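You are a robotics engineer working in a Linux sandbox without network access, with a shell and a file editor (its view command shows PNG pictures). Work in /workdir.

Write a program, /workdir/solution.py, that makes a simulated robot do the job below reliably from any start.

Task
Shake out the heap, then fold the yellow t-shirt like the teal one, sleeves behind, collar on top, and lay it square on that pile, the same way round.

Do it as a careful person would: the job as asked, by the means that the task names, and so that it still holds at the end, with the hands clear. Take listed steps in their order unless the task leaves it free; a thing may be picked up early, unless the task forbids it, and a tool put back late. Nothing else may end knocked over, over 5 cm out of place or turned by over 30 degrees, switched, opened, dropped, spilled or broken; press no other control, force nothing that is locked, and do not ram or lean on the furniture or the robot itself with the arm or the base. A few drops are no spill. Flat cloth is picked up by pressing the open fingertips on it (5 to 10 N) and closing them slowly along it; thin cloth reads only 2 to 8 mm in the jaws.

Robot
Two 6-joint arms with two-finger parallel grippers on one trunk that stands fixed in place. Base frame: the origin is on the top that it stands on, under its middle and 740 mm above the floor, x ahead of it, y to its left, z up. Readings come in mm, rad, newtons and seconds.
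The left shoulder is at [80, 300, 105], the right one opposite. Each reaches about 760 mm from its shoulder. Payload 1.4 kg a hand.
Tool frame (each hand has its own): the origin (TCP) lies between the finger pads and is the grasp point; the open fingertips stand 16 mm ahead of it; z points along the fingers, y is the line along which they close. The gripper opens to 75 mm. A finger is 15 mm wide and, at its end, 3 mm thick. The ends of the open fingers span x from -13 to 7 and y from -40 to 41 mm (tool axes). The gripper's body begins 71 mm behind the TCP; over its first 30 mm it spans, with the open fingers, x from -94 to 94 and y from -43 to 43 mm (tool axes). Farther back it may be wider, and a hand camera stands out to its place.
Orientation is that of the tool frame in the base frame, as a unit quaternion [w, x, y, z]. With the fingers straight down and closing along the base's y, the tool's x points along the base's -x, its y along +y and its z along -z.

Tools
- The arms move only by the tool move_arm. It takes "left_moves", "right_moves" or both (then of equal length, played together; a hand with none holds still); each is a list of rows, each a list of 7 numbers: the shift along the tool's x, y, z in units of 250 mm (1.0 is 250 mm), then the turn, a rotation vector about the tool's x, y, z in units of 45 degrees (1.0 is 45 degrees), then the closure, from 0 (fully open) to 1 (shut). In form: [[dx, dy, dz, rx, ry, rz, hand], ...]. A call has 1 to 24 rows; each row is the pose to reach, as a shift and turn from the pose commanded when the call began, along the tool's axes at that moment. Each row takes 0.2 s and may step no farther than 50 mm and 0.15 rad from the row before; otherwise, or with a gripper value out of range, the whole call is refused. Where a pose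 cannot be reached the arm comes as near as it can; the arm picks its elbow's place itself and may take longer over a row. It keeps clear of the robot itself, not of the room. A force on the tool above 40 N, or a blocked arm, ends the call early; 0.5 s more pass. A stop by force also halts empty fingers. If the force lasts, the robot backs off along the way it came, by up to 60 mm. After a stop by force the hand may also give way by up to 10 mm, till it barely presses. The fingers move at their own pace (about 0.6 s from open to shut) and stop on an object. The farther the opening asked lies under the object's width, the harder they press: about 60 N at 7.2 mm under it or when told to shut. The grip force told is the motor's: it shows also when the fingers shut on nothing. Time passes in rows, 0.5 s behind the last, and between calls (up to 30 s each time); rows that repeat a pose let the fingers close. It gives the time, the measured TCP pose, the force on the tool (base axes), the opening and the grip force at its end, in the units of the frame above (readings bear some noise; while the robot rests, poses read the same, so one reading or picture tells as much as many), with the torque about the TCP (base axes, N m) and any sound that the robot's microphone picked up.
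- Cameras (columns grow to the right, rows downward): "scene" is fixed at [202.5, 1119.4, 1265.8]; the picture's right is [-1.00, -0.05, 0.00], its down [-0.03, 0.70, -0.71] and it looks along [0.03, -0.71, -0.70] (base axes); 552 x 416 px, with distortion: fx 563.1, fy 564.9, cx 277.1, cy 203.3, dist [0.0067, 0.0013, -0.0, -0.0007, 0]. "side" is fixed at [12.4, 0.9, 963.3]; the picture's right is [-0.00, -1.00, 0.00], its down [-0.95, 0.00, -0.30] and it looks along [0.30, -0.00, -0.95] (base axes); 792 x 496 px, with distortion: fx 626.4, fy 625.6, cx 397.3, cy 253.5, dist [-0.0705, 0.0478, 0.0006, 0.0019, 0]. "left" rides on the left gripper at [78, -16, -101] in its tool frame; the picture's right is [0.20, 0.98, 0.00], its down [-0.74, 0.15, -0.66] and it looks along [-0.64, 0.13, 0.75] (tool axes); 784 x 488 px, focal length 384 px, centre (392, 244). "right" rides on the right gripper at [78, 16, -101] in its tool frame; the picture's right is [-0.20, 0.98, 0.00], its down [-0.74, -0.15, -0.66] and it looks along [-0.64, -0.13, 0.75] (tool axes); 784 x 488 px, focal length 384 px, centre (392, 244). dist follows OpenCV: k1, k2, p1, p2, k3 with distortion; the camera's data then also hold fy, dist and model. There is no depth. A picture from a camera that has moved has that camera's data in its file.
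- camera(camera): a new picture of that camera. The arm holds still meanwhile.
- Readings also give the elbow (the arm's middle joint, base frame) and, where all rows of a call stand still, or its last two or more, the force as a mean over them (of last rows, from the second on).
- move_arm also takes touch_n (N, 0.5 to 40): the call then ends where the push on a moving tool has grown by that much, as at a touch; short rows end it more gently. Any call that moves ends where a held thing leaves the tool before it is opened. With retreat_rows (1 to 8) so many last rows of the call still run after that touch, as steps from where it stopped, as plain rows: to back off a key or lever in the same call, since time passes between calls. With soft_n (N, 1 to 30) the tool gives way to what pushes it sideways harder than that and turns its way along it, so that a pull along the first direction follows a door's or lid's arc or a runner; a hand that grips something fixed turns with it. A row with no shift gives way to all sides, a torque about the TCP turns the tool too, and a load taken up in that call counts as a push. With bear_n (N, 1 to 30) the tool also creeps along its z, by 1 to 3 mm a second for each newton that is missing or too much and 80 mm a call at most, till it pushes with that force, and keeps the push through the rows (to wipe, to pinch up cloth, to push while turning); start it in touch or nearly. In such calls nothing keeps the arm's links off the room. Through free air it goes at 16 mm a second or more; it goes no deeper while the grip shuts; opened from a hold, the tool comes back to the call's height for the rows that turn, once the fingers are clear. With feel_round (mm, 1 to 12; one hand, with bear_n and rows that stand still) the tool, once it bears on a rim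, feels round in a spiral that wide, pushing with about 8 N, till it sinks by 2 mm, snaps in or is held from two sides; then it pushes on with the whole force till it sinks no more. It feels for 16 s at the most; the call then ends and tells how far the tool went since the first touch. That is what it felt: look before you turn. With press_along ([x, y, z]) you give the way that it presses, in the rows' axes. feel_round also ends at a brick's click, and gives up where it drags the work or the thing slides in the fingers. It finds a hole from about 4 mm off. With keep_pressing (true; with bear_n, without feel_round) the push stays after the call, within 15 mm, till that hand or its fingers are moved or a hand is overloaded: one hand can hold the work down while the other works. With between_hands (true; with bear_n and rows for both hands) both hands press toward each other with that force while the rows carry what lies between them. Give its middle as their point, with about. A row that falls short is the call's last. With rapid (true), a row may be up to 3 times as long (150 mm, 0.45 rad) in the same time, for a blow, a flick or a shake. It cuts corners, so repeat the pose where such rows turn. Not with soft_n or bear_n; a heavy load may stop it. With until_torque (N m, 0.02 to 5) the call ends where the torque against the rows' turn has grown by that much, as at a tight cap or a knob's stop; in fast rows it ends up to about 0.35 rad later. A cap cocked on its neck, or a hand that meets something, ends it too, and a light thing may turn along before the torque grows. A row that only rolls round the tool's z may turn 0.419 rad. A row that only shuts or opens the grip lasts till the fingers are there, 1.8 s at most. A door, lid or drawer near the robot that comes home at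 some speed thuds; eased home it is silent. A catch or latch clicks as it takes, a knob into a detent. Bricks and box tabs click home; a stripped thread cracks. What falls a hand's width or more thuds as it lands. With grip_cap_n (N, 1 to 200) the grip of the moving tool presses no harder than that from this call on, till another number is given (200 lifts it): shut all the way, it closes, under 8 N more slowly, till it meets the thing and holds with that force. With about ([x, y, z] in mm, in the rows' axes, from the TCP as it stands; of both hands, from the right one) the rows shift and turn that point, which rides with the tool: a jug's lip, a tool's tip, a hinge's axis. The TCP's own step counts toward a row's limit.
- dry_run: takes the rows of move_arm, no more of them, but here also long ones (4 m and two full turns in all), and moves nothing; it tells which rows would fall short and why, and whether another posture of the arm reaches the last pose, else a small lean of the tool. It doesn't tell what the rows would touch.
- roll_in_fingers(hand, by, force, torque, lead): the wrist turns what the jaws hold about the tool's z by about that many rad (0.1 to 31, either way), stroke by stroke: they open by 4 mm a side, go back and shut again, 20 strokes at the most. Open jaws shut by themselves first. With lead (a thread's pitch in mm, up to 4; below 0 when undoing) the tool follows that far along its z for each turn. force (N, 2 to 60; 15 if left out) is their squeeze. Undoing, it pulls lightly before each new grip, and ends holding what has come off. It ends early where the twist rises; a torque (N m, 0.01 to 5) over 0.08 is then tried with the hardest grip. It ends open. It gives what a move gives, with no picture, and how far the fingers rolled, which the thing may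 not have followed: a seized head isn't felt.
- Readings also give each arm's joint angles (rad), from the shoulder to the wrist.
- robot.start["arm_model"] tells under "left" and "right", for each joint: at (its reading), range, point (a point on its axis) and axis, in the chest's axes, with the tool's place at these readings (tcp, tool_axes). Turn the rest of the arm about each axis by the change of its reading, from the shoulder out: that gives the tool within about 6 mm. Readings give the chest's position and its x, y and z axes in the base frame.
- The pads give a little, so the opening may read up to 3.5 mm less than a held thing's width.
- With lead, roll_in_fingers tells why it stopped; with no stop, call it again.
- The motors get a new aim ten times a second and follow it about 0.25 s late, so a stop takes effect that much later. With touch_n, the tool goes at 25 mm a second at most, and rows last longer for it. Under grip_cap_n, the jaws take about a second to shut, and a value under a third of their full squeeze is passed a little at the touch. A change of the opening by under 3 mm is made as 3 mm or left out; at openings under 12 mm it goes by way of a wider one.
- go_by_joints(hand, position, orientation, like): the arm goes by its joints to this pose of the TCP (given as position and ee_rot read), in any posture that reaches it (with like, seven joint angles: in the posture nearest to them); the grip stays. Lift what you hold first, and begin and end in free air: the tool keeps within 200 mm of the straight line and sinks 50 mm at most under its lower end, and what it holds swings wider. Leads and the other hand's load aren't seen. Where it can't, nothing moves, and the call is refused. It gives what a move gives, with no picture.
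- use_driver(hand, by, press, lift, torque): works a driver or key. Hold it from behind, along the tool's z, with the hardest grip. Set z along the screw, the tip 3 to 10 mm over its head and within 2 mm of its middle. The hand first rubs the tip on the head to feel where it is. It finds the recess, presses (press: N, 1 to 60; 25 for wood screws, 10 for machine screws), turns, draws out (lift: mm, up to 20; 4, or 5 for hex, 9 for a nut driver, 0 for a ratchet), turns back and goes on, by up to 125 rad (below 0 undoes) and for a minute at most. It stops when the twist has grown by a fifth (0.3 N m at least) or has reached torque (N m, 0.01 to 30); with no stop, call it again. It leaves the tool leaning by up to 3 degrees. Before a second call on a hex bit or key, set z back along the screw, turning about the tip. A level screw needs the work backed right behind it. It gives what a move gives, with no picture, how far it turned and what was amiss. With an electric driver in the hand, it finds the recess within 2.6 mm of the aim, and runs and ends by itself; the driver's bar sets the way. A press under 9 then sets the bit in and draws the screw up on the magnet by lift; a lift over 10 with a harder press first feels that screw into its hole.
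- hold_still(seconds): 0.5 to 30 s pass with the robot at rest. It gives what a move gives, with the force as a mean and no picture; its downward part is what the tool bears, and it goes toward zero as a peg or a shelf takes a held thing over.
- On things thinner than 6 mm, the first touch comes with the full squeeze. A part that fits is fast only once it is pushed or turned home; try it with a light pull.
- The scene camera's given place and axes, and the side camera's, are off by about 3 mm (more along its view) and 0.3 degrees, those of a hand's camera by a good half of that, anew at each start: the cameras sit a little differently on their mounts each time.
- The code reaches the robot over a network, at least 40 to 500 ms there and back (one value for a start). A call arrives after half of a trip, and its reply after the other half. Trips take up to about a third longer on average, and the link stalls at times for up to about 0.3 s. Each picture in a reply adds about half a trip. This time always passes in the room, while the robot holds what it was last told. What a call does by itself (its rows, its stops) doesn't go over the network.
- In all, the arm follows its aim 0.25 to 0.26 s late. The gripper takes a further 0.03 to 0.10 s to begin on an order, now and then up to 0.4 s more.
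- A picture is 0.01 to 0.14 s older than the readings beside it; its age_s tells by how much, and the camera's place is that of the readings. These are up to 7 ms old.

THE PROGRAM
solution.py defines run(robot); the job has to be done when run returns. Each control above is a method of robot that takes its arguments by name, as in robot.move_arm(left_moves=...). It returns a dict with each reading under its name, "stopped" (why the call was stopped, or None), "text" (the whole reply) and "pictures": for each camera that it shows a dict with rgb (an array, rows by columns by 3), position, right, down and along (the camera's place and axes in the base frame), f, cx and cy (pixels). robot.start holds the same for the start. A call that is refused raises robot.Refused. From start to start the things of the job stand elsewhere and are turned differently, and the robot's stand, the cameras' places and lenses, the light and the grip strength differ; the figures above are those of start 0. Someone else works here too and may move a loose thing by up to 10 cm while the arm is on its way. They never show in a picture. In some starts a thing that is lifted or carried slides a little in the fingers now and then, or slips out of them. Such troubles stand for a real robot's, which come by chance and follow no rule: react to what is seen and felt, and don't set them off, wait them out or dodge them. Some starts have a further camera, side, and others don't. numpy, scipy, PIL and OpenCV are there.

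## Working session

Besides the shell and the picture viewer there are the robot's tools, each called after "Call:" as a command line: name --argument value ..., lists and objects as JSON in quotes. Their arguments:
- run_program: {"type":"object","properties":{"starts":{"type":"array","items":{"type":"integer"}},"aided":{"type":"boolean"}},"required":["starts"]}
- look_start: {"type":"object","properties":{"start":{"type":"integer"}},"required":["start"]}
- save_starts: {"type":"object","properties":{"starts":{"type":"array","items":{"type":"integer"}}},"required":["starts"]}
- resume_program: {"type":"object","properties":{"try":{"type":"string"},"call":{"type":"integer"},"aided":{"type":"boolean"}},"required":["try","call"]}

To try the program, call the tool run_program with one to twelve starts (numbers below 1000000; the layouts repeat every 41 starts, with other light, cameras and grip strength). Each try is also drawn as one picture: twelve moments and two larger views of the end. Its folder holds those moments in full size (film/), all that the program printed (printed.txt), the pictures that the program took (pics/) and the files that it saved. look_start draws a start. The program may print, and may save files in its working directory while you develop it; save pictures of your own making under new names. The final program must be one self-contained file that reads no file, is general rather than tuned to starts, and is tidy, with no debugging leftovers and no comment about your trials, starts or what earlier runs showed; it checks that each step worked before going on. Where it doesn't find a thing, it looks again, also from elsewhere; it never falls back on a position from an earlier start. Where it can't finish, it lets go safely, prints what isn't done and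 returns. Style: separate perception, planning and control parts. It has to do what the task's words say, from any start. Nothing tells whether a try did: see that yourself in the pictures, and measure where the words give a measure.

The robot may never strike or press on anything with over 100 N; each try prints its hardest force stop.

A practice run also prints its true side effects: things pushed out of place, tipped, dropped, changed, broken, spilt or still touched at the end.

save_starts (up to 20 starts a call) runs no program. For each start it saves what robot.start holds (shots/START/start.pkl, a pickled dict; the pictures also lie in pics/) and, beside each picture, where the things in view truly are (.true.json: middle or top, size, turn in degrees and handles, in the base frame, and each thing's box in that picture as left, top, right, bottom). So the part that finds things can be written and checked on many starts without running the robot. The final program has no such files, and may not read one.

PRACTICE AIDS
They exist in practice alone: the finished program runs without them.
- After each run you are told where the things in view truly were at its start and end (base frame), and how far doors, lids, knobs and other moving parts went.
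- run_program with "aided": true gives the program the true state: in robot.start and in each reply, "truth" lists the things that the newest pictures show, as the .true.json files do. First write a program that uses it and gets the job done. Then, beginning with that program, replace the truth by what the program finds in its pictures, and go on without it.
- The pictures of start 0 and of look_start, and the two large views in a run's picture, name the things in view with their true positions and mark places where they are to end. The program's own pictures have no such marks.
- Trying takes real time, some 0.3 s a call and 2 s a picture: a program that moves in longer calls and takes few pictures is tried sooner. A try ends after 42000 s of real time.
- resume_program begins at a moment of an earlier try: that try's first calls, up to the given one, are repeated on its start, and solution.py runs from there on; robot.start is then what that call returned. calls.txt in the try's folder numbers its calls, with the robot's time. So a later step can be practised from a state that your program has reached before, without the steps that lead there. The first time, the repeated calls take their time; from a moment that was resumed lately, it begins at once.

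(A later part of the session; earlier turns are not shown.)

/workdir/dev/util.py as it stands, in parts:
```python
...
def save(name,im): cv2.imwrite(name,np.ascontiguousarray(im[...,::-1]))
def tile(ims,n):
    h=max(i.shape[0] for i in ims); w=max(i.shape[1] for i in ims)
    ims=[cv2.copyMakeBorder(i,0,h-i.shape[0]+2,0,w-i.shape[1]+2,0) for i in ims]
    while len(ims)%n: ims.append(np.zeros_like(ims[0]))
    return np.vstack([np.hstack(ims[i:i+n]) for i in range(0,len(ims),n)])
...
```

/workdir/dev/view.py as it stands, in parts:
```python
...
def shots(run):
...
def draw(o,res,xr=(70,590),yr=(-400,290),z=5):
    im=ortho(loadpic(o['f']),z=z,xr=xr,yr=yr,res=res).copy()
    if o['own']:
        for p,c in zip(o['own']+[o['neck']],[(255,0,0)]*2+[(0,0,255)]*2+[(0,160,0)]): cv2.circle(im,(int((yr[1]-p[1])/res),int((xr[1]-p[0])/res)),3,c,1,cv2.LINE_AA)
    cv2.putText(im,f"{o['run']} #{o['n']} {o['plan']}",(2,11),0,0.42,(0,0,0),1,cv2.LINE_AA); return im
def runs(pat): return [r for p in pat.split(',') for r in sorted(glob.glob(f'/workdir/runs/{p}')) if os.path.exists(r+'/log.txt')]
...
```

Call:
run_program --starts '[1,8,24,26,13,15,23,36,2,17,35,25]' --aided true

```text
start 1: the program ran to its end; ended at 114 s after 46 calls; force stops 0; side effects: none; picture: runs/023_start1/film.png
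truly, at the start (base frame, mm): yellow t-shirt middle [333.0, -221.0, 32.0], its own corners (two of the hem, then the upper outer ends) [[254.0, -225.0, 1.0], [326.0, -216.0, 1.0], [382.0, -319.0, 1.0], [278.0, -144.0, 1.0]], the middle of its top edge [417.0, -243.0, 5.0], 20% lying open; folded teal t-shirt middle [330.0, 400.0, 31.0], turned 66.0 degrees; folded red t-shirt middle [332.0, 391.0, 10.0], turned 64.0 degrees
truly, at the end (base frame, mm): yellow t-shirt middle [352.0, -17.0, 6.0], its own corners (two of the hem, then the upper outer ends) [[127.0, -139.0, 8.0], [154.0, 118.0, 12.0], [479.0, 15.0, 16.0], [460.0, -172.0, 11.0]], the middle of its top edge [547.0, -2.0, -9.0], 76% lying open; folded red t-shirt middle [332.0, 391.0, 10.0], turned 64.0 degrees; folded teal t-shirt middle [330.0, 400.0, 31.0], turned 66.0 degrees
Not done: the yellow t-shirt is not folded (the attempts are used up).

start 8: the program ran to its end; ended at 255 s after 91 calls; force stops 0; side effects: none; picture: runs/023_start8/film.png
truly, at the start (base frame, mm): yellow t-shirt middle [333.0, -221.0, 32.0], its own corners (two of the hem, then the upper outer ends) [[254.0, -225.0, 1.0], [326.0, -216.0, 1.0], [382.0, -319.0, 1.0], [278.0, -144.0, 1.0]], the middle of its top edge [417.0, -243.0, 5.0], 20% lying open; folded teal t-shirt middle [300.0, 417.0, 31.0], turned 68.0 degrees; folded red t-shirt middle [301.0, 409.0, 10.0], turned 66.0 degrees
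truly, at the end (base frame, mm): yellow t-shirt middle [368.0, 11.0, 3.0], its own corners (two of the hem, then the upper outer ends) [[137.0, 153.0, 17.0], [151.0, -148.0, 9.0], [494.0, -223.0, 10.0], [472.0, 195.0, 25.0]], the middle of its top edge [545.0, 20.0, -31.0], 95% lying open; folded teal t-shirt middle [300.0, 417.0, 31.0], turned 68.0 degrees; folded red t-shirt middle [301.0, 409.0, 10.0], turned 66.0 degrees
Not done: the yellow t-shirt is not shaken out (the shirt doesn't come to lie flat).

start 24: the program ran to its end; ended at 222 s after 90 calls; force stops 0; side effects: none; picture: runs/023_start24/film.png
truly, at the start (base frame, mm): yellow t-shirt middle [333.0, -221.0, 32.0], its own corners (two of the hem, then the upper outer ends) [[254.0, -225.0, 1.0], [326.0, -216.0, 1.0], [382.0, -319.0, 1.0], [278.0, -144.0, 1.0]], the middle of its top edge [417.0, -243.0, 5.0], 20% lying open; folded teal t-shirt middle [284.0, 406.0, 31.0], turned 65.0 degrees; folded red t-shirt middle [286.0, 397.0, 10.0], turned 62.0 degrees
truly, at the end (base frame, mm): yellow t-shirt middle [364.0, 14.0, 3.0], its own corners (two of the hem, then the upper outer ends) [[144.0, 166.0, 13.0], [142.0, -137.0, 11.0], [500.0, -162.0, 24.0], [480.0, 193.0, 22.0]], the middle of its top edge [542.0, 16.0, -21.0], 91% lying open; folded teal t-shirt middle [284.0, 406.0, 31.0], turned 65.0 degrees; folded red t-shirt middle [286.0, 397.0, 10.0], turned 62.0 degrees
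Not done: the yellow t-shirt is not shaken out (the shirt doesn't come to lie flat).

start 26: the program ran to its end; ended at 150 s after 60 calls; force stops 0; side effects: none; picture: runs/023_start26/film.png
truly, at the start (base frame, mm): yellow t-shirt middle [333.0, -221.0, 32.0], its own corners (two of the hem, then the upper outer ends) [[254.0, -225.0, 1.0], [326.0, -216.0, 1.0], [382.0, -319.0, 1.0], [278.0, -144.0, 1.0]], the middle of its top edge [417.0, -243.0, 5.0], 20% lying open; folded teal t-shirt middle [335.0, 362.0, 31.0], turned 101.0 degrees; folded red t-shirt middle [336.0, 353.0, 10.0], turned 99.0 degrees
truly, at the end (base frame, mm): yellow t-shirt middle [356.0, 23.0, 3.0], its own corners (two of the hem, then the upper outer ends) [[146.0, -149.0, 13.0], [137.0, 142.0, 17.0], [444.0, 264.0, 9.0], [493.0, -171.0, 26.0]], the middle of its top edge [546.0, 43.0, -16.0], 97% lying open; folded teal t-shirt middle [335.0, 362.0, 31.0], turned 101.0 degrees; folded red t-shirt middle [336.0, 353.0, 10.0], turned 99.0 degrees
Not done: the yellow t-shirt is not folded (the attempts are used up).

start 13: the program ran to its end; ended at 117 s after 48 calls; force stops 0; side effects: none; picture: runs/023_start13/film.png
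truly, at the start (base frame, mm): yellow t-shirt middle [327.0, -239.0, 32.0], its own corners (two of the hem, then the upper outer ends) [[406.0, -235.0, 1.0], [334.0, -244.0, 1.0], [278.0, -141.0, 1.0], [382.0, -316.0, 1.0]], the middle of its top edge [243.0, -217.0, 5.0], 21% lying open; folded teal t-shirt middle [322.0, 374.0, 31.0], turned 121.0 degrees; folded red t-shirt middle [326.0, 376.0, 10.0], turned 119.0 degrees
truly, at the end (base frame, mm): yellow t-shirt middle [358.0, 12.0, 3.0], its own corners (two of the hem, then the upper outer ends) [[135.0, -144.0, 11.0], [133.0, 151.0, 6.0], [458.0, 245.0, 11.0], [480.0, -187.0, 24.0]], the middle of its top edge [549.0, 17.0, -17.0], 97% lying open; folded teal t-shirt middle [322.0, 374.0, 31.0], turned 121.0 degrees; folded red t-shirt middle [326.0, 376.0, 10.0], turned 119.0 degrees
Not done: the yellow t-shirt is not folded (the attempts are used up).

start 15: the program ran to its end; ended at 145 s after 57 calls; force stops 0; side effects: none; picture: runs/023_start15/film.png
truly, at the start (base frame, mm): yellow t-shirt middle [327.0, -239.0, 32.0], its own corners (two of the hem, then the upper outer ends) [[406.0, -235.0, 1.0], [334.0, -244.0, 1.0], [278.0, -141.0, 1.0], [382.0, -316.0, 1.0]], the middle of its top edge [243.0, -217.0, 5.0], 21% lying open; folded teal t-shirt middle [267.0, 451.0, 31.0], turned 102.0 degrees; folded red t-shirt middle [267.0, 442.0, 10.0], turned 99.0 degrees
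truly, at the end (base frame, mm): yellow t-shirt middle [360.0, -27.0, 6.0], its own corners (two of the hem, then the upper outer ends) [[125.0, -148.0, 10.0], [160.0, 84.0, 19.0], [449.0, 7.0, 14.0], [469.0, -175.0, 12.0]], the middle of its top edge [552.0, -24.0, -17.0], 76% lying open; folded teal t-shirt middle [267.0, 451.0, 31.0], turned 102.0 degrees; folded red t-shirt middle [267.0, 442.0, 10.0], turned 99.0 degrees
Not done: the yellow t-shirt is not folded (the attempts are used up).

start 23: the program ran to its end; ended at 162 s after 66 calls; force stops 0; side effects: none; picture: runs/023_start23/film.png
truly, at the start (base frame, mm): yellow t-shirt middle [327.0, -139.0, 32.0], its own corners (two of the hem, then the upper outer ends) [[406.0, -135.0, 1.0], [334.0, -144.0, 1.0], [278.0, -41.0, 1.0], [382.0, -216.0, 1.0]], the middle of its top edge [243.0, -117.0, 5.0], 21% lying open; folded red t-shirt middle [246.0, 563.0, 10.0], turned 68.0 degrees; folded teal t-shirt middle [244.0, 570.0, 31.0], turned 70.0 degrees
truly, at the end (base frame, mm): yellow t-shirt middle [357.0, -16.0, 6.0], its own corners (two of the hem, then the upper outer ends) [[125.0, -147.0, 3.0], [162.0, 79.0, 15.0], [489.0, 59.0, 15.0], [474.0, -167.0, 12.0]], the middle of its top edge [548.0, 12.0, -15.0], 70% lying open
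Not done: the yellow t-shirt is not folded (the attempts are used up).

start 36: the program ran to its end; ended at 129 s after 55 calls; force stops 0; side effects: none; picture: runs/023_start36/film.png
truly, at the start (base frame, mm): yellow t-shirt middle [327.0, -239.0, 32.0], its own corners (two of the hem, then the upper outer ends) [[406.0, -235.0, 1.0], [334.0, -244.0, 1.0], [278.0, -141.0, 1.0], [382.0, -316.0, 1.0]], the middle of its top edge [243.0, -217.0, 5.0], 21% lying open; folded teal t-shirt middle [297.0, 417.0, 31.0], turned 112.0 degrees; folded red t-shirt middle [300.0, 413.0, 10.0], turned 109.0 degrees
truly, at the end (base frame, mm): yellow t-shirt middle [353.0, -19.0, 6.0], its own corners (two of the hem, then the upper outer ends) [[128.0, -149.0, 9.0], [151.0, 87.0, 25.0], [469.0, 69.0, 33.0], [472.0, -178.0, 15.0]], the middle of its top edge [548.0, 1.0, -10.0], 74% lying open; folded teal t-shirt middle [297.0, 417.0, 31.0], turned 112.0 degrees; folded red t-shirt middle [300.0, 413.0, 10.0], turned 109.0 degrees
Not done: the yellow t-shirt is not folded (the attempts are used up).

start 2: the program ran to its end; ended at 133 s after 50 calls; force stops 0; side effects: none; picture: runs/023_start2/film.png
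truly, at the start (base frame, mm): yellow t-shirt middle [327.0, -139.0, 32.0], its own corners (two of the hem, then the upper outer ends) [[406.0, -135.0, 1.0], [334.0, -144.0, 1.0], [278.0, -41.0, 1.0], [382.0, -216.0, 1.0]], the middle of its top edge [243.0, -117.0, 5.0], 21% lying open; folded teal t-shirt middle [244.0, 514.0, 31.0], turned 95.0 degrees; folded red t-shirt middle [243.0, 508.0, 10.0], turned 92.0 degrees
truly, at the end (base frame, mm): yellow t-shirt middle [353.0, 15.0, 3.0], its own corners (two of the hem, then the upper outer ends) [[131.0, -126.0, 15.0], [143.0, 155.0, 16.0], [465.0, 223.0, 11.0], [473.0, -146.0, 22.0]], the middle of its top edge [548.0, 9.0, -10.0], 95% lying open; folded red t-shirt middle [243.0, 508.0, 10.0], turned 92.0 degrees; folded teal t-shirt middle [244.0, 514.0, 31.0], turned 95.0 degrees
Not done: the yellow t-shirt is not folded (the attempts are used up).

start 17: the program ran to its end; ended at 138 s after 59 calls; force stops 0; side effects: none; picture: runs/023_start17/film.png
truly, at the start (base frame, mm): yellow t-shirt middle [333.0, -121.0, 32.0], its own corners (two of the hem, then the upper outer ends) [[254.0, -125.0, 1.0], [326.0, -116.0, 1.0], [382.0, -219.0, 1.0], [278.0, -44.0, 1.0]], the middle of its top edge [417.0, -143.0, 5.0], 20% lying open; folded red t-shirt middle [214.0, 533.0, 10.0], turned 67.0 degrees; folded teal t-shirt middle [213.0, 540.0, 31.0], turned 70.0 degrees
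truly, at the end (base frame, mm): yellow t-shirt middle [360.0, -29.0, 6.0], its own corners (two of the hem, then the upper outer ends) [[127.0, -140.0, 9.0], [175.0, 85.0, 25.0], [438.0, 8.0, 22.0], [468.0, -182.0, 10.0]], the middle of its top edge [551.0, -19.0, -18.0], 72% lying open
Not done: the yellow t-shirt is not folded (the attempts are used up).

start 35: the program ran to its end; ended at 242 s after 90 calls; force stops 0; side effects: none; picture: runs/023_start35/film.png
truly, at the start (base frame, mm): yellow t-shirt middle [333.0, -121.0, 32.0], its own corners (two of the hem, then the upper outer ends) [[254.0, -125.0, 1.0], [326.0, -116.0, 1.0], [382.0, -219.0, 1.0], [278.0, -44.0, 1.0]], the middle of its top edge [417.0, -143.0, 5.0], 20% lying open; folded red t-shirt middle [217.0, 516.0, 10.0], turned 75.0 degrees; folded teal t-shirt middle [215.0, 517.0, 31.0], turned 77.0 degrees
truly, at the end (base frame, mm): yellow t-shirt middle [311.0, 423.0, 32.0], its own corners (two of the hem, then the upper outer ends) [[416.0, 259.0, 16.0], [235.0, 244.0, 1.0], [362.0, 509.0, 1.0], [313.0, 417.0, 55.0]], the middle of its top edge [181.0, 527.0, 62.0], 44% lying open
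Not done: the yellow t-shirt is folded but not on the pile (the attempts are used up).

start 25: the program ran to its end; ended at 215 s after 89 calls; force stops 0; side effects: none; picture: runs/023_start25/film.png
truly, at the start (base frame, mm): yellow t-shirt middle [333.0, -221.0, 32.0], its own corners (two of the hem, then the upper outer ends) [[254.0, -225.0, 1.0], [326.0, -216.0, 1.0], [382.0, -319.0, 1.0], [278.0, -144.0, 1.0]], the middle of its top edge [417.0, -243.0, 5.0], 20% lying open; folded teal t-shirt middle [260.0, 313.0, 31.0], turned 97.0 degrees; folded red t-shirt middle [260.0, 306.0, 10.0], turned 94.0 degrees
truly, at the end (base frame, mm): yellow t-shirt middle [332.0, 233.0, 44.0], its own corners (two of the hem, then the upper outer ends) [[404.0, 52.0, 6.0], [206.0, 115.0, 6.0], [327.0, 264.0, 43.0], [330.0, 196.0, 55.0]], the middle of its top edge [212.0, 321.0, 57.0], 36% lying open
Not done: the yellow t-shirt is folded but not on the pile (the attempts are used up).
```

```bash
cd /workdir; for r in runs/023_*; do echo "== ${r##*start} $(head -1 $r/log.txt | cut -c9-)"; grep -E "^(PLAN|pinch False|follow False|MOVED|fit BODY|COLLAR|box|pile)|reach|stopp" $r/log.txt | sed -e 's/^PLAN \([a-z]*\) \([A-Za-z]*\).*/\1:\2/' -e 's/^fit BODY//' -e 's/^#.*\(left\|right\) hand out of reach.*can: /\1 /' | cut -c1-110 | tr '\n' '|' | sed 's/:True//g'; echo; done; python3 dev/view.py "023*" 8 "0,8" 2.6 fold x
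```

```text
== 1 {'near': 14.0, 'far': 28.0} 37.0 0.0
 0.2 [412.3, -148.4] -102|drag| 0.28 [693.4, 19.8] -161|ends| 0.72 [502.1, -53.7] 177|hem| 0.96 [125.0, 7.6] -2|side|side|left row 5 (row 5: the arm would meet the robot's body; short by 3.0 mm and 0.0 rad)|pinch False [37.7, 37.7]|
== 13 {'near': 14.0, 'far': 28.0} 26.0 8.0
 0.2 [406.1, -223.8] -126|drag| 0.31 [327.7, -199.2] 3|ends| 0.47 [89.6, -172.5] 36|ends| 0.71 [484.0, -11.4] -178|hem| 0.82 [130.4, -4.4] 2|side|right row 6 (row 6: the arm would meet the robot's body; short by 3.0 mm and 0.0 rad)|pinch False [37.7, 37.7]|
== 15 {'near': 26.0, 'far': 42.0} 26.0 16.0
 0.19 [183.6, -253.4] -36|drag| 0.33 [439.3, -0.3] -135|ends| 0.47 [95.3, -166.1] 37|ends| 0.72 [495.9, -52.1] 179|hem| 0.86 [141.7, 11.6] -6|side|side|left row 6 (row 6: the arm would meet the robot's body; short by 3.0 mm and 0.0 rad)|pinch False [38.3, 37.0]|
== 17 {'near': 26.0, 'far': 42.0} 37.0 0.0
 0.2 [416.8, -46.8] -101|drag| 0.34 [469.0, -92.1] -149|ends| 0.45 [81.1, -166.1] 37|ends| 0.72 [524.7, -53.3] 175|hem| 0.84 [137.1, 3.4] -4|side|side|left row 6 (row 6: the arm would meet the robot's body; short by 4.0 mm and 0.0 rad)|pinch False [37.4, 37.4]|
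== 2 {'near': 14.0, 'far': 28.0} 26.0 16.0
 0.19 [240.8, -210.6] 78|drag| 0.25 [316.0, -30.9] 7|ends| 0.53 [88.1, -180.2] 38|ends| 0.72 [486.4, -18.6] -178|hem| 0.92 [120.6, 15.2] -2|side|right row 5 (row 5: the arm would meet the robot's body; short by 3.0 mm and 0.0 rad)|pinch False [3.2, 38.2]|
== 23 {'near': 14.0, 'far': 28.0} 37.0 0.0
 0.2 [408.1, -115.6] -124|drag| 0.33 [309.4, -84.2] 0|ends| 0.41 [76.4, -161.6] 40|ends| 0.45 [74.5, -165.7] 37|ends| 0.72 [505.5, -18.5] -177|hem| 0.81 [139.6, 11.6] -2|side|side|left row 6 (row 6: the arm would meet the robot's body; short by 4.0 mm and 0.0 rad)|pinch False [37.5, 36.6]|
== 24 {'near': 14.0, 'far': 28.0} 26.0 16.0
 0.2 [473.6, -259.7] 131|drag| 0.33 [464.4, -100.6] -148|ends| 0.42 [76.9, -174.1] 41|ends| 0.44 [75.9, -163.9] 37|ends| 0.46 [69.6, -172.4] 37|drag| 0.37 [444.9, 135.2] -93|ends| 0.61 [317.6, 166.9] -120|ends| 0.52 [93.7, 105.9] -40|ends| 0.72 [504.1, -24.6] -179|hem|
== 25 {'near': 26.0, 'far': 42.0} 26.0 16.0
 0.2 [419.0, -148.2] -101|drag| 0.26 [459.6, -75.4] -157|ends| 0.45 [365.7, -189.3] 98|ends| 0.72 [507.4, -26.2] -179|hem| 0.84 [143.3, 16.4] -4|side|side|box mid [344.0, 10.0] up -3 L 416 W 219 over 2|half|box mid [448.0, 8.0] up -8 L 208 W 215 over 5|box mid [343.0, 59.0] up 16 L 238 W 220 over 4|pile mid [269.0, 323.0] up -178 L 229 W 189 over 0|lift|box mid [304.0, 210.0] up 176 L 211 W 296 over 15|
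== 26 {'near': 26.0, 'far': 42.0} 37.0 0.0
 0.2 [227.7, -277.4] -10|drag| 0.3 [472.8, -110.3] -154|ends| 0.42 [92.4, -174.3] 39|ends| 0.5 [81.6, -177.8] 42|ends| 0.72 [488.3, -9.6] -175|hem| 0.82 [127.1, 1.6] 5|side|right row 6 (row 6: the arm would meet the robot's body; short by 4.0 mm and 0.0 rad)|pinch False [38.6, 37.2]|
== 35 {'near': 14.0, 'far': 28.0} 26.0 8.0
 0.2 [417.1, -50.3] -102|drag| 0.31 [344.6, -148.5] 16|ends| 0.5 [370.4, -201.4] 107|ends| 0.72 [502.0, -28.2] 176|hem| 0.83 [144.4, 13.0] -1|side|side|box mid [338.0, -11.0] up 1 L 421 W 195 over 11|half|box mid [449.0, -7.0] up 7 L 205 W 198 over 4|box mid [291.0, 36.0] up -5 L 213 W 202 over 3|pile mid [217.0, 518.0] up 171 L 229 W 189 over 0|lift|box mid [299.0, 401.0] up -173 L 219 W 357 over 17|
== 36 {'near': 26.0, 'far': 42.0} 26.0 8.0
 0.2 [244.0, -308.8] 78|drag| 0.32 [442.1, 56.6] -128|ends| 0.46 [100.1, -160.7] 35|ends| 0.72 [490.5, -11.9] -176|hem| 0.88 [129.4, -1.6] 0|side|side|left row 6 (row 6: the arm would meet the robot's body; short by 3.0 mm and 0.0 rad)|pinch False [38.2, 37.1]|
== 8 {'near': 26.0, 'far': 42.0} 26.0 8.0
 0.2 [476.2, -260.1] 132|drag| 0.37 [478.2, -67.5] -143|ends| 0.44 [357.6, -181.4] 106|ends| 0.43 [76.7, -172.9] 38|ends| 0.47 [73.8, -169.5] 39|drag| 0.37 [322.3, -171.7] 15|ends| 0.61 [308.2, 125.7] -115|ends| 0.49 [96.2, 76.6] -35|ends| 0.72 [516.4, -48.1] 180|hem|
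```

View /workdir/tmp/a.png

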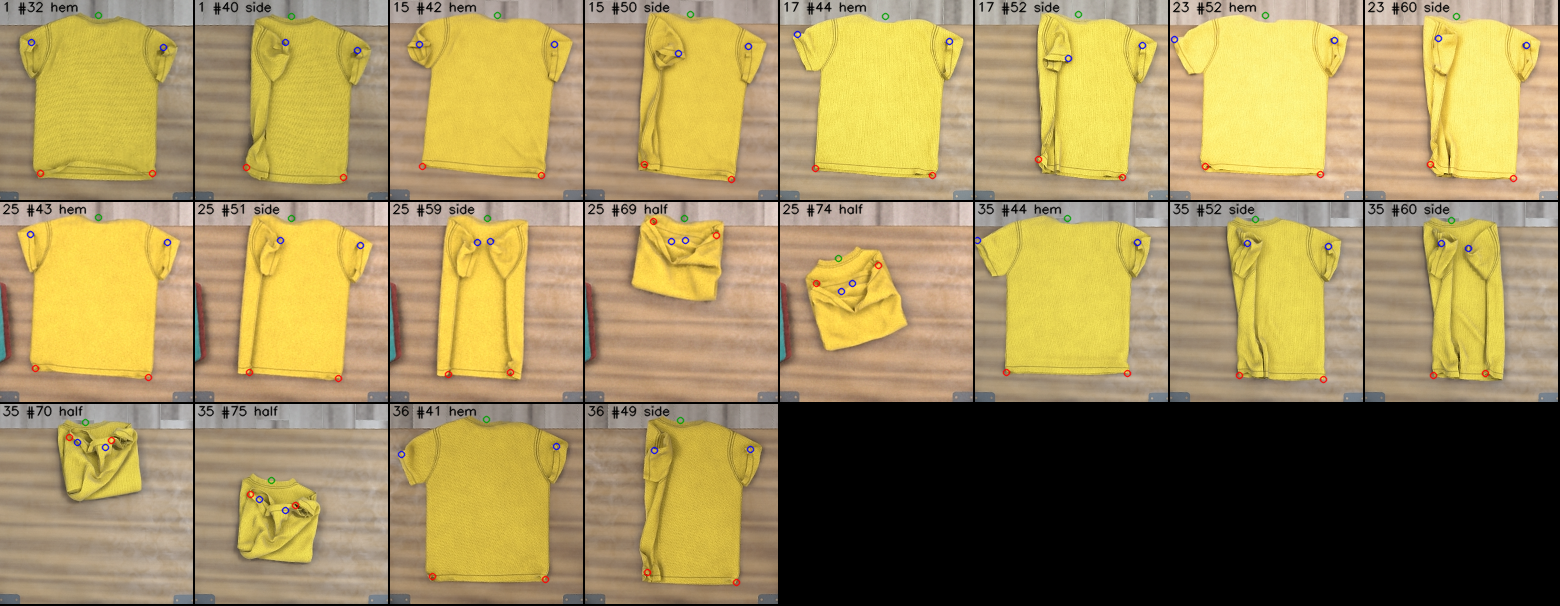

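```bash
cd /workdir && for r in runs/023_*; do grep -B4 "pinch False" $r/log.txt | grep -v "cam side\|pinch False" | tail -2 | cut -c1-200 | sed "s/^/${r##*start}: /"; done; sed -n '/PLAN half/,$p' runs/023_start35/log.txt | cut -c1-190
```

```text
1: PLAN side True {'right': ([462.0, -185.0], 32, 0), 'left': ([133.0, -124.0], -51, 28)}
1: #43 t=109.2 real 16 move_arm n=13 | l [135, -131, 23] gap 37.7/0 F [0, 1, 5] | r [463, -185, 19] gap 37.7/0 F [1, 2, 8]  left hand out of reach, approached as far as the arm can: row 5 (row 5: the arm
13: PLAN side True {'left': ([475.0, 197.0], -33, 0), 'right': ([142.0, 130.0], 50, 28)}
13: #45 t=112.1 real 18 move_arm n=13 | l [477, 196, 19] gap 37.7/0 F [2, 0, 8] | r [147, 142, 26] gap 37.7/0 F [-1, 0, 9]  right hand out of reach, approached as far as the arm can: row 6 (row 6: the arm
15: PLAN side True {'right': ([474.0, -202.0], 27, 0), 'left': ([138.0, -120.0], -56, 28)}
15: #54 t=139.2 real 10 move_arm n=13 | l [140, -134, 33] gap 37.0/0 F [0, 0, 11] | r [474, -204, 19] gap 38.3/0 F [3, 0, 10]  left hand out of reach, approached as far as the arm can: row 6 (row 6: the a
17: PLAN side True {'right': ([477.0, -199.0], 29, 0), 'left': ([139.0, -120.0], -54, 28)}
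17: #56 t=132.7 real 10 move_arm n=13 | l [142, -131, 24] gap 37.4/0 F [0, 2, 5] | r [478, -200, 19] gap 37.4/0 F [4, 0, 10]  left hand out of reach, approached as far as the arm can: row 6 (row 6: the ar
2: #46 t=126.0 real 30 move_arm n=13 | l [464, 178, 27] gap 3.2/20 F [-5, 2, -1] | r [152, 120, 16] gap 0.0/41 F [-1, 0, -2] 
2: #47 t=127.8 real 20 move_arm n=13 | r [147, 136, 11] gap 38.2/0 F [1, -1, 2]  right hand out of reach, approached as far as the arm can: row 5 (row 5: the arm would meet the robot's body; short by 3.0
23: PLAN side True {'right': ([474.0, -188.0], 32, 0), 'left': ([141.0, -124.0], -51, 28)}
23: #63 t=156.2 real 14 move_arm n=13 | l [144, -137, 26] gap 36.6/0 F [0, -1, 8] | r [475, -186, 19] gap 37.5/0 F [2, 1, 9]  left hand out of reach, approached as far as the arm can: row 6 (row 6: the ar
26: PLAN side True {'left': ([460.0, 217.0], -30, 0), 'right': ([132.0, 128.0], 53, 28)}
26: #57 t=144.5 real 11 move_arm n=13 | l [462, 216, 18] gap 38.6/0 F [1, 0, 7] | r [134, 134, 19] gap 37.2/0 F [0, 0, 5]  right hand out of reach, approached as far as the arm can: row 6 (row 6: the arm 
36: PLAN side True {'right': ([474.0, -190.0], 33, 0), 'left': ([140.0, -129.0], -50, 28)}
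36: #52 t=125.0 real 10 move_arm n=13 | l [142, -136, 17] gap 37.1/0 F [0, 0, 5] | r [475, -189, 20] gap 38.2/0 F [4, 0, 7]  left hand out of reach, approached as far as the arm can: row 6 (row 6: the arm
PLAN half True {'left': ([155.0, 62.0], -104, 30), 'right': ([147.0, -89.0], 106, 30)}
#63 t=None cam side open=0.53 top=47.0 own=[[144, -64, 17], [140, 71, 14], [483, 50, 36], [470, -19, 13]] neck=[543, 26, -5]
#64 t=172.5 real 21 move_arm n=13 | l [172, 64, 26] gap 3.7/18 F [-1, 0, -2] | r [168, -83, 32] gap 4.3/56 F [-1, 1, -1] 
pinch True [3.7, 4.3]
#65 t=176.2 real 35 move_arm n=14 | l [482, 67, 52] gap 3.7/17 F [0, 0, 0] | r [487, -82, 52] gap 4.3/56 F [-1, 0, 1] 
follow True [3.7, 4.3]
#66 t=178.4 real 19 move_arm n=7 | l [512, 69, 121] gap 32.4/0 F [-6, 2, -3] | r [521, -83, 122] gap 32.9/0 F [-5, -2, -2] 
#67 t=180.2 real 6 move_arm n=2 | l [467, 102, 125] gap 38.4/0 F [0, 0, 0] | r [471, -122, 129] gap 35.9/0 F [4, 1, 2] 
#68 t=184.2 real 2 move_arm n=15 | l [339, 483, 197] gap 38.4/0 F [1, 0, 0] | r [334, -484, 198] gap 35.9/0 F [2, -2, 2] 
#69 t=186.4 real 2 move_arm n=7 | l [195, 543, 231] gap 38.4/0 F [0, 1, 3] | r [193, -543, 230] gap 35.9/0 F [0, 0, 0] 
#70 t=None cam side open=0.27 top=65.0 own=[[496, -39, 47], [502, 70, 51], [491, 48, 21], [477, -23, 13]] neck=[542, 29, -6]
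LOOK
box mid [449.0, -7.0] up 7 L 205 W 198 over 4
#71 t=191.0 real 3 move_arm n=15 | l [407, 300, 157] gap 13.4/0 F [-4, 1, -2] | r [411, -322, 157] gap 12.9/0 F [-3, 0, -2] 
#72 t=196.6 real 34 move_arm n=24 | l [237, 142, 116] gap 0.7/0 F [-1, 0, -2] | r [203, -56, 114] gap 0.0/43 F [-1, 0, -1] 
#73 t=200.5 real 9 move_arm n=15 | l [296, 411, 190] gap 0.7/0 F [-1, 0, -3] | r [322, -389, 190] gap 0.0/43 F [-1, 2, -2] 
#74 t=202.9 real 2 move_arm n=8 | l [192, 539, 228] gap 0.7/0 F [0, -1, -1] | r [190, -539, 225] gap 0.0/43 F [1, 0, 0] 
#75 t=None cam side open=0.28 top=62.0 own=[[327, -10, 46], [355, 107, 44], [342, 83, 22], [314, 15, 13]] neck=[391, 52, 2]
LOOK
box mid [291.0, 36.0] up -5 L 213 W 202 over 3
#76 t=208.2 real 3 move_arm n=18 | l [322, -15, 201] gap 0.7/0 F [0, 1, -1] | r [190, -540, 228] gap 0.0/43 F [0, 0, -1] 
#77 t=209.6 real 1 move_arm n=3 | l [213, -103, 198] gap 0.7/0 F [0, 2, -2] | r [190, -540, 228] gap 0.0/43 F [0, 0, -1] 
#78 t=None cam side open=0.28 top=62.0 own=[[327, -10, 46], [355, 107, 44], [342, 83, 22], [314, 15, 13]] neck=[391, 52, 2]
fit FOLDED 0.67 [531.3, 470.9] 171
pile mid [217.0, 518.0] up 171 L 229 W 189 over 0
#79 t=214.0 real 2 move_arm n=15 | l [345, -9, 119] gap 50.4/0 F [-1, 0, 0] 
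#80 t=215.5 real 1 move_arm n=4 | l [372, 26, 96] gap 64.1/0 F [0, -1, 1] 
PLAN lift True {'left': ([371.0, 28.0], 71, 8)}
#81 t=None cam side open=0.28 top=62.0 own=[[327, -10, 46], [355, 107, 44], [342, 83, 22], [314, 15, 13]] neck=[391, 52, 2]
#82 t=220.0 real 20 move_arm n=13 | l [370, 28, 26] gap 1.8/56 F [-2, 0, 0] 
pinch True [1.8]
#83 t=223.4 real 26 move_arm n=13 | l [244, 40, 266] gap 1.7/56 F [-2, 0, -2] 
follow True [1.7]
#84 t=None cam scene open=0.22 top=258.0 own=[[168, -36, 2], [193, 117, 7], [267, 173, 15], [188, 49, 91]] neck=[258, 61, 249]
#85 t=229.5 real 30 move_arm n=24 | l [298, 506, 211] gap 1.7/56 F [3, 2, 2] 
#86 t=232.7 real 21 move_arm n=12 | l [167, 527, 80] gap 1.7/56 F [1, 2, 1] 
follow True [1.7]
#87 t=235.0 real 17 move_arm n=7 | l [136, 530, 150] gap 30.5/0 F [1, 0, -1] 
#88 t=239.5 real 7 move_arm n=18 | l [369, 55, 189] gap 30.5/0 F [-1, 1, 0] | r [190, -540, 229] gap 0.0/43 F [0, 0, 0] 
#89 t=241.3 real 1 move_arm n=5 | l [216, -105, 201] gap 30.5/0 F [0, 0, 1] | r [190, -540, 229] gap 0.0/43 F [-1, 1, -1] 
#90 t=None cam side open=0.44 top=81.0 own=[[416, 259, 16], [235, 244, 1], [362, 509, 1], [313, 417, 55]] neck=[181, 527, 62]
box mid [299.0, 401.0] up -173 L 219 W 357 over 17
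```

```bash
cd /workdir && cat > tmp/z.py <<'E'
import sys; sys.path.insert(0,'/workdir/dev')
from view import *
# python3 tmp/z.py RUN cols res x0,x1,y0,y1 start:n ...
run,cols,res=sys.argv[1],int(sys.argv[2]),float(sys.argv[3]); x0,x1,y0,y1=eval(sys.argv[4]); ims=[]
for a in sys.argv[5:]:
    s,n=a.split(':'); o=[o for o in shots(runs(f'{run}_start{s}')[0]) if o['n']==int(n)][0]
    im=draw(o,res,xr=(x0,x1),yr=(y0,y1),z=10).astype(np.float32)
    g=cv2.GaussianBlur(im,(0,0),12); ims.append(np.clip(im+1.0*(im-g),0,255).astype(np.uint8))
save('/workdir/tmp/a.png',tile(ims,cols))
E
python3 tmp/z.py 023 6 0.95 "100,580,-140,150" 35:52 35:60 25:59 15:50 17:52 1:40 35:70 25:69 23:60 36:49
```

```text
(no output)
```

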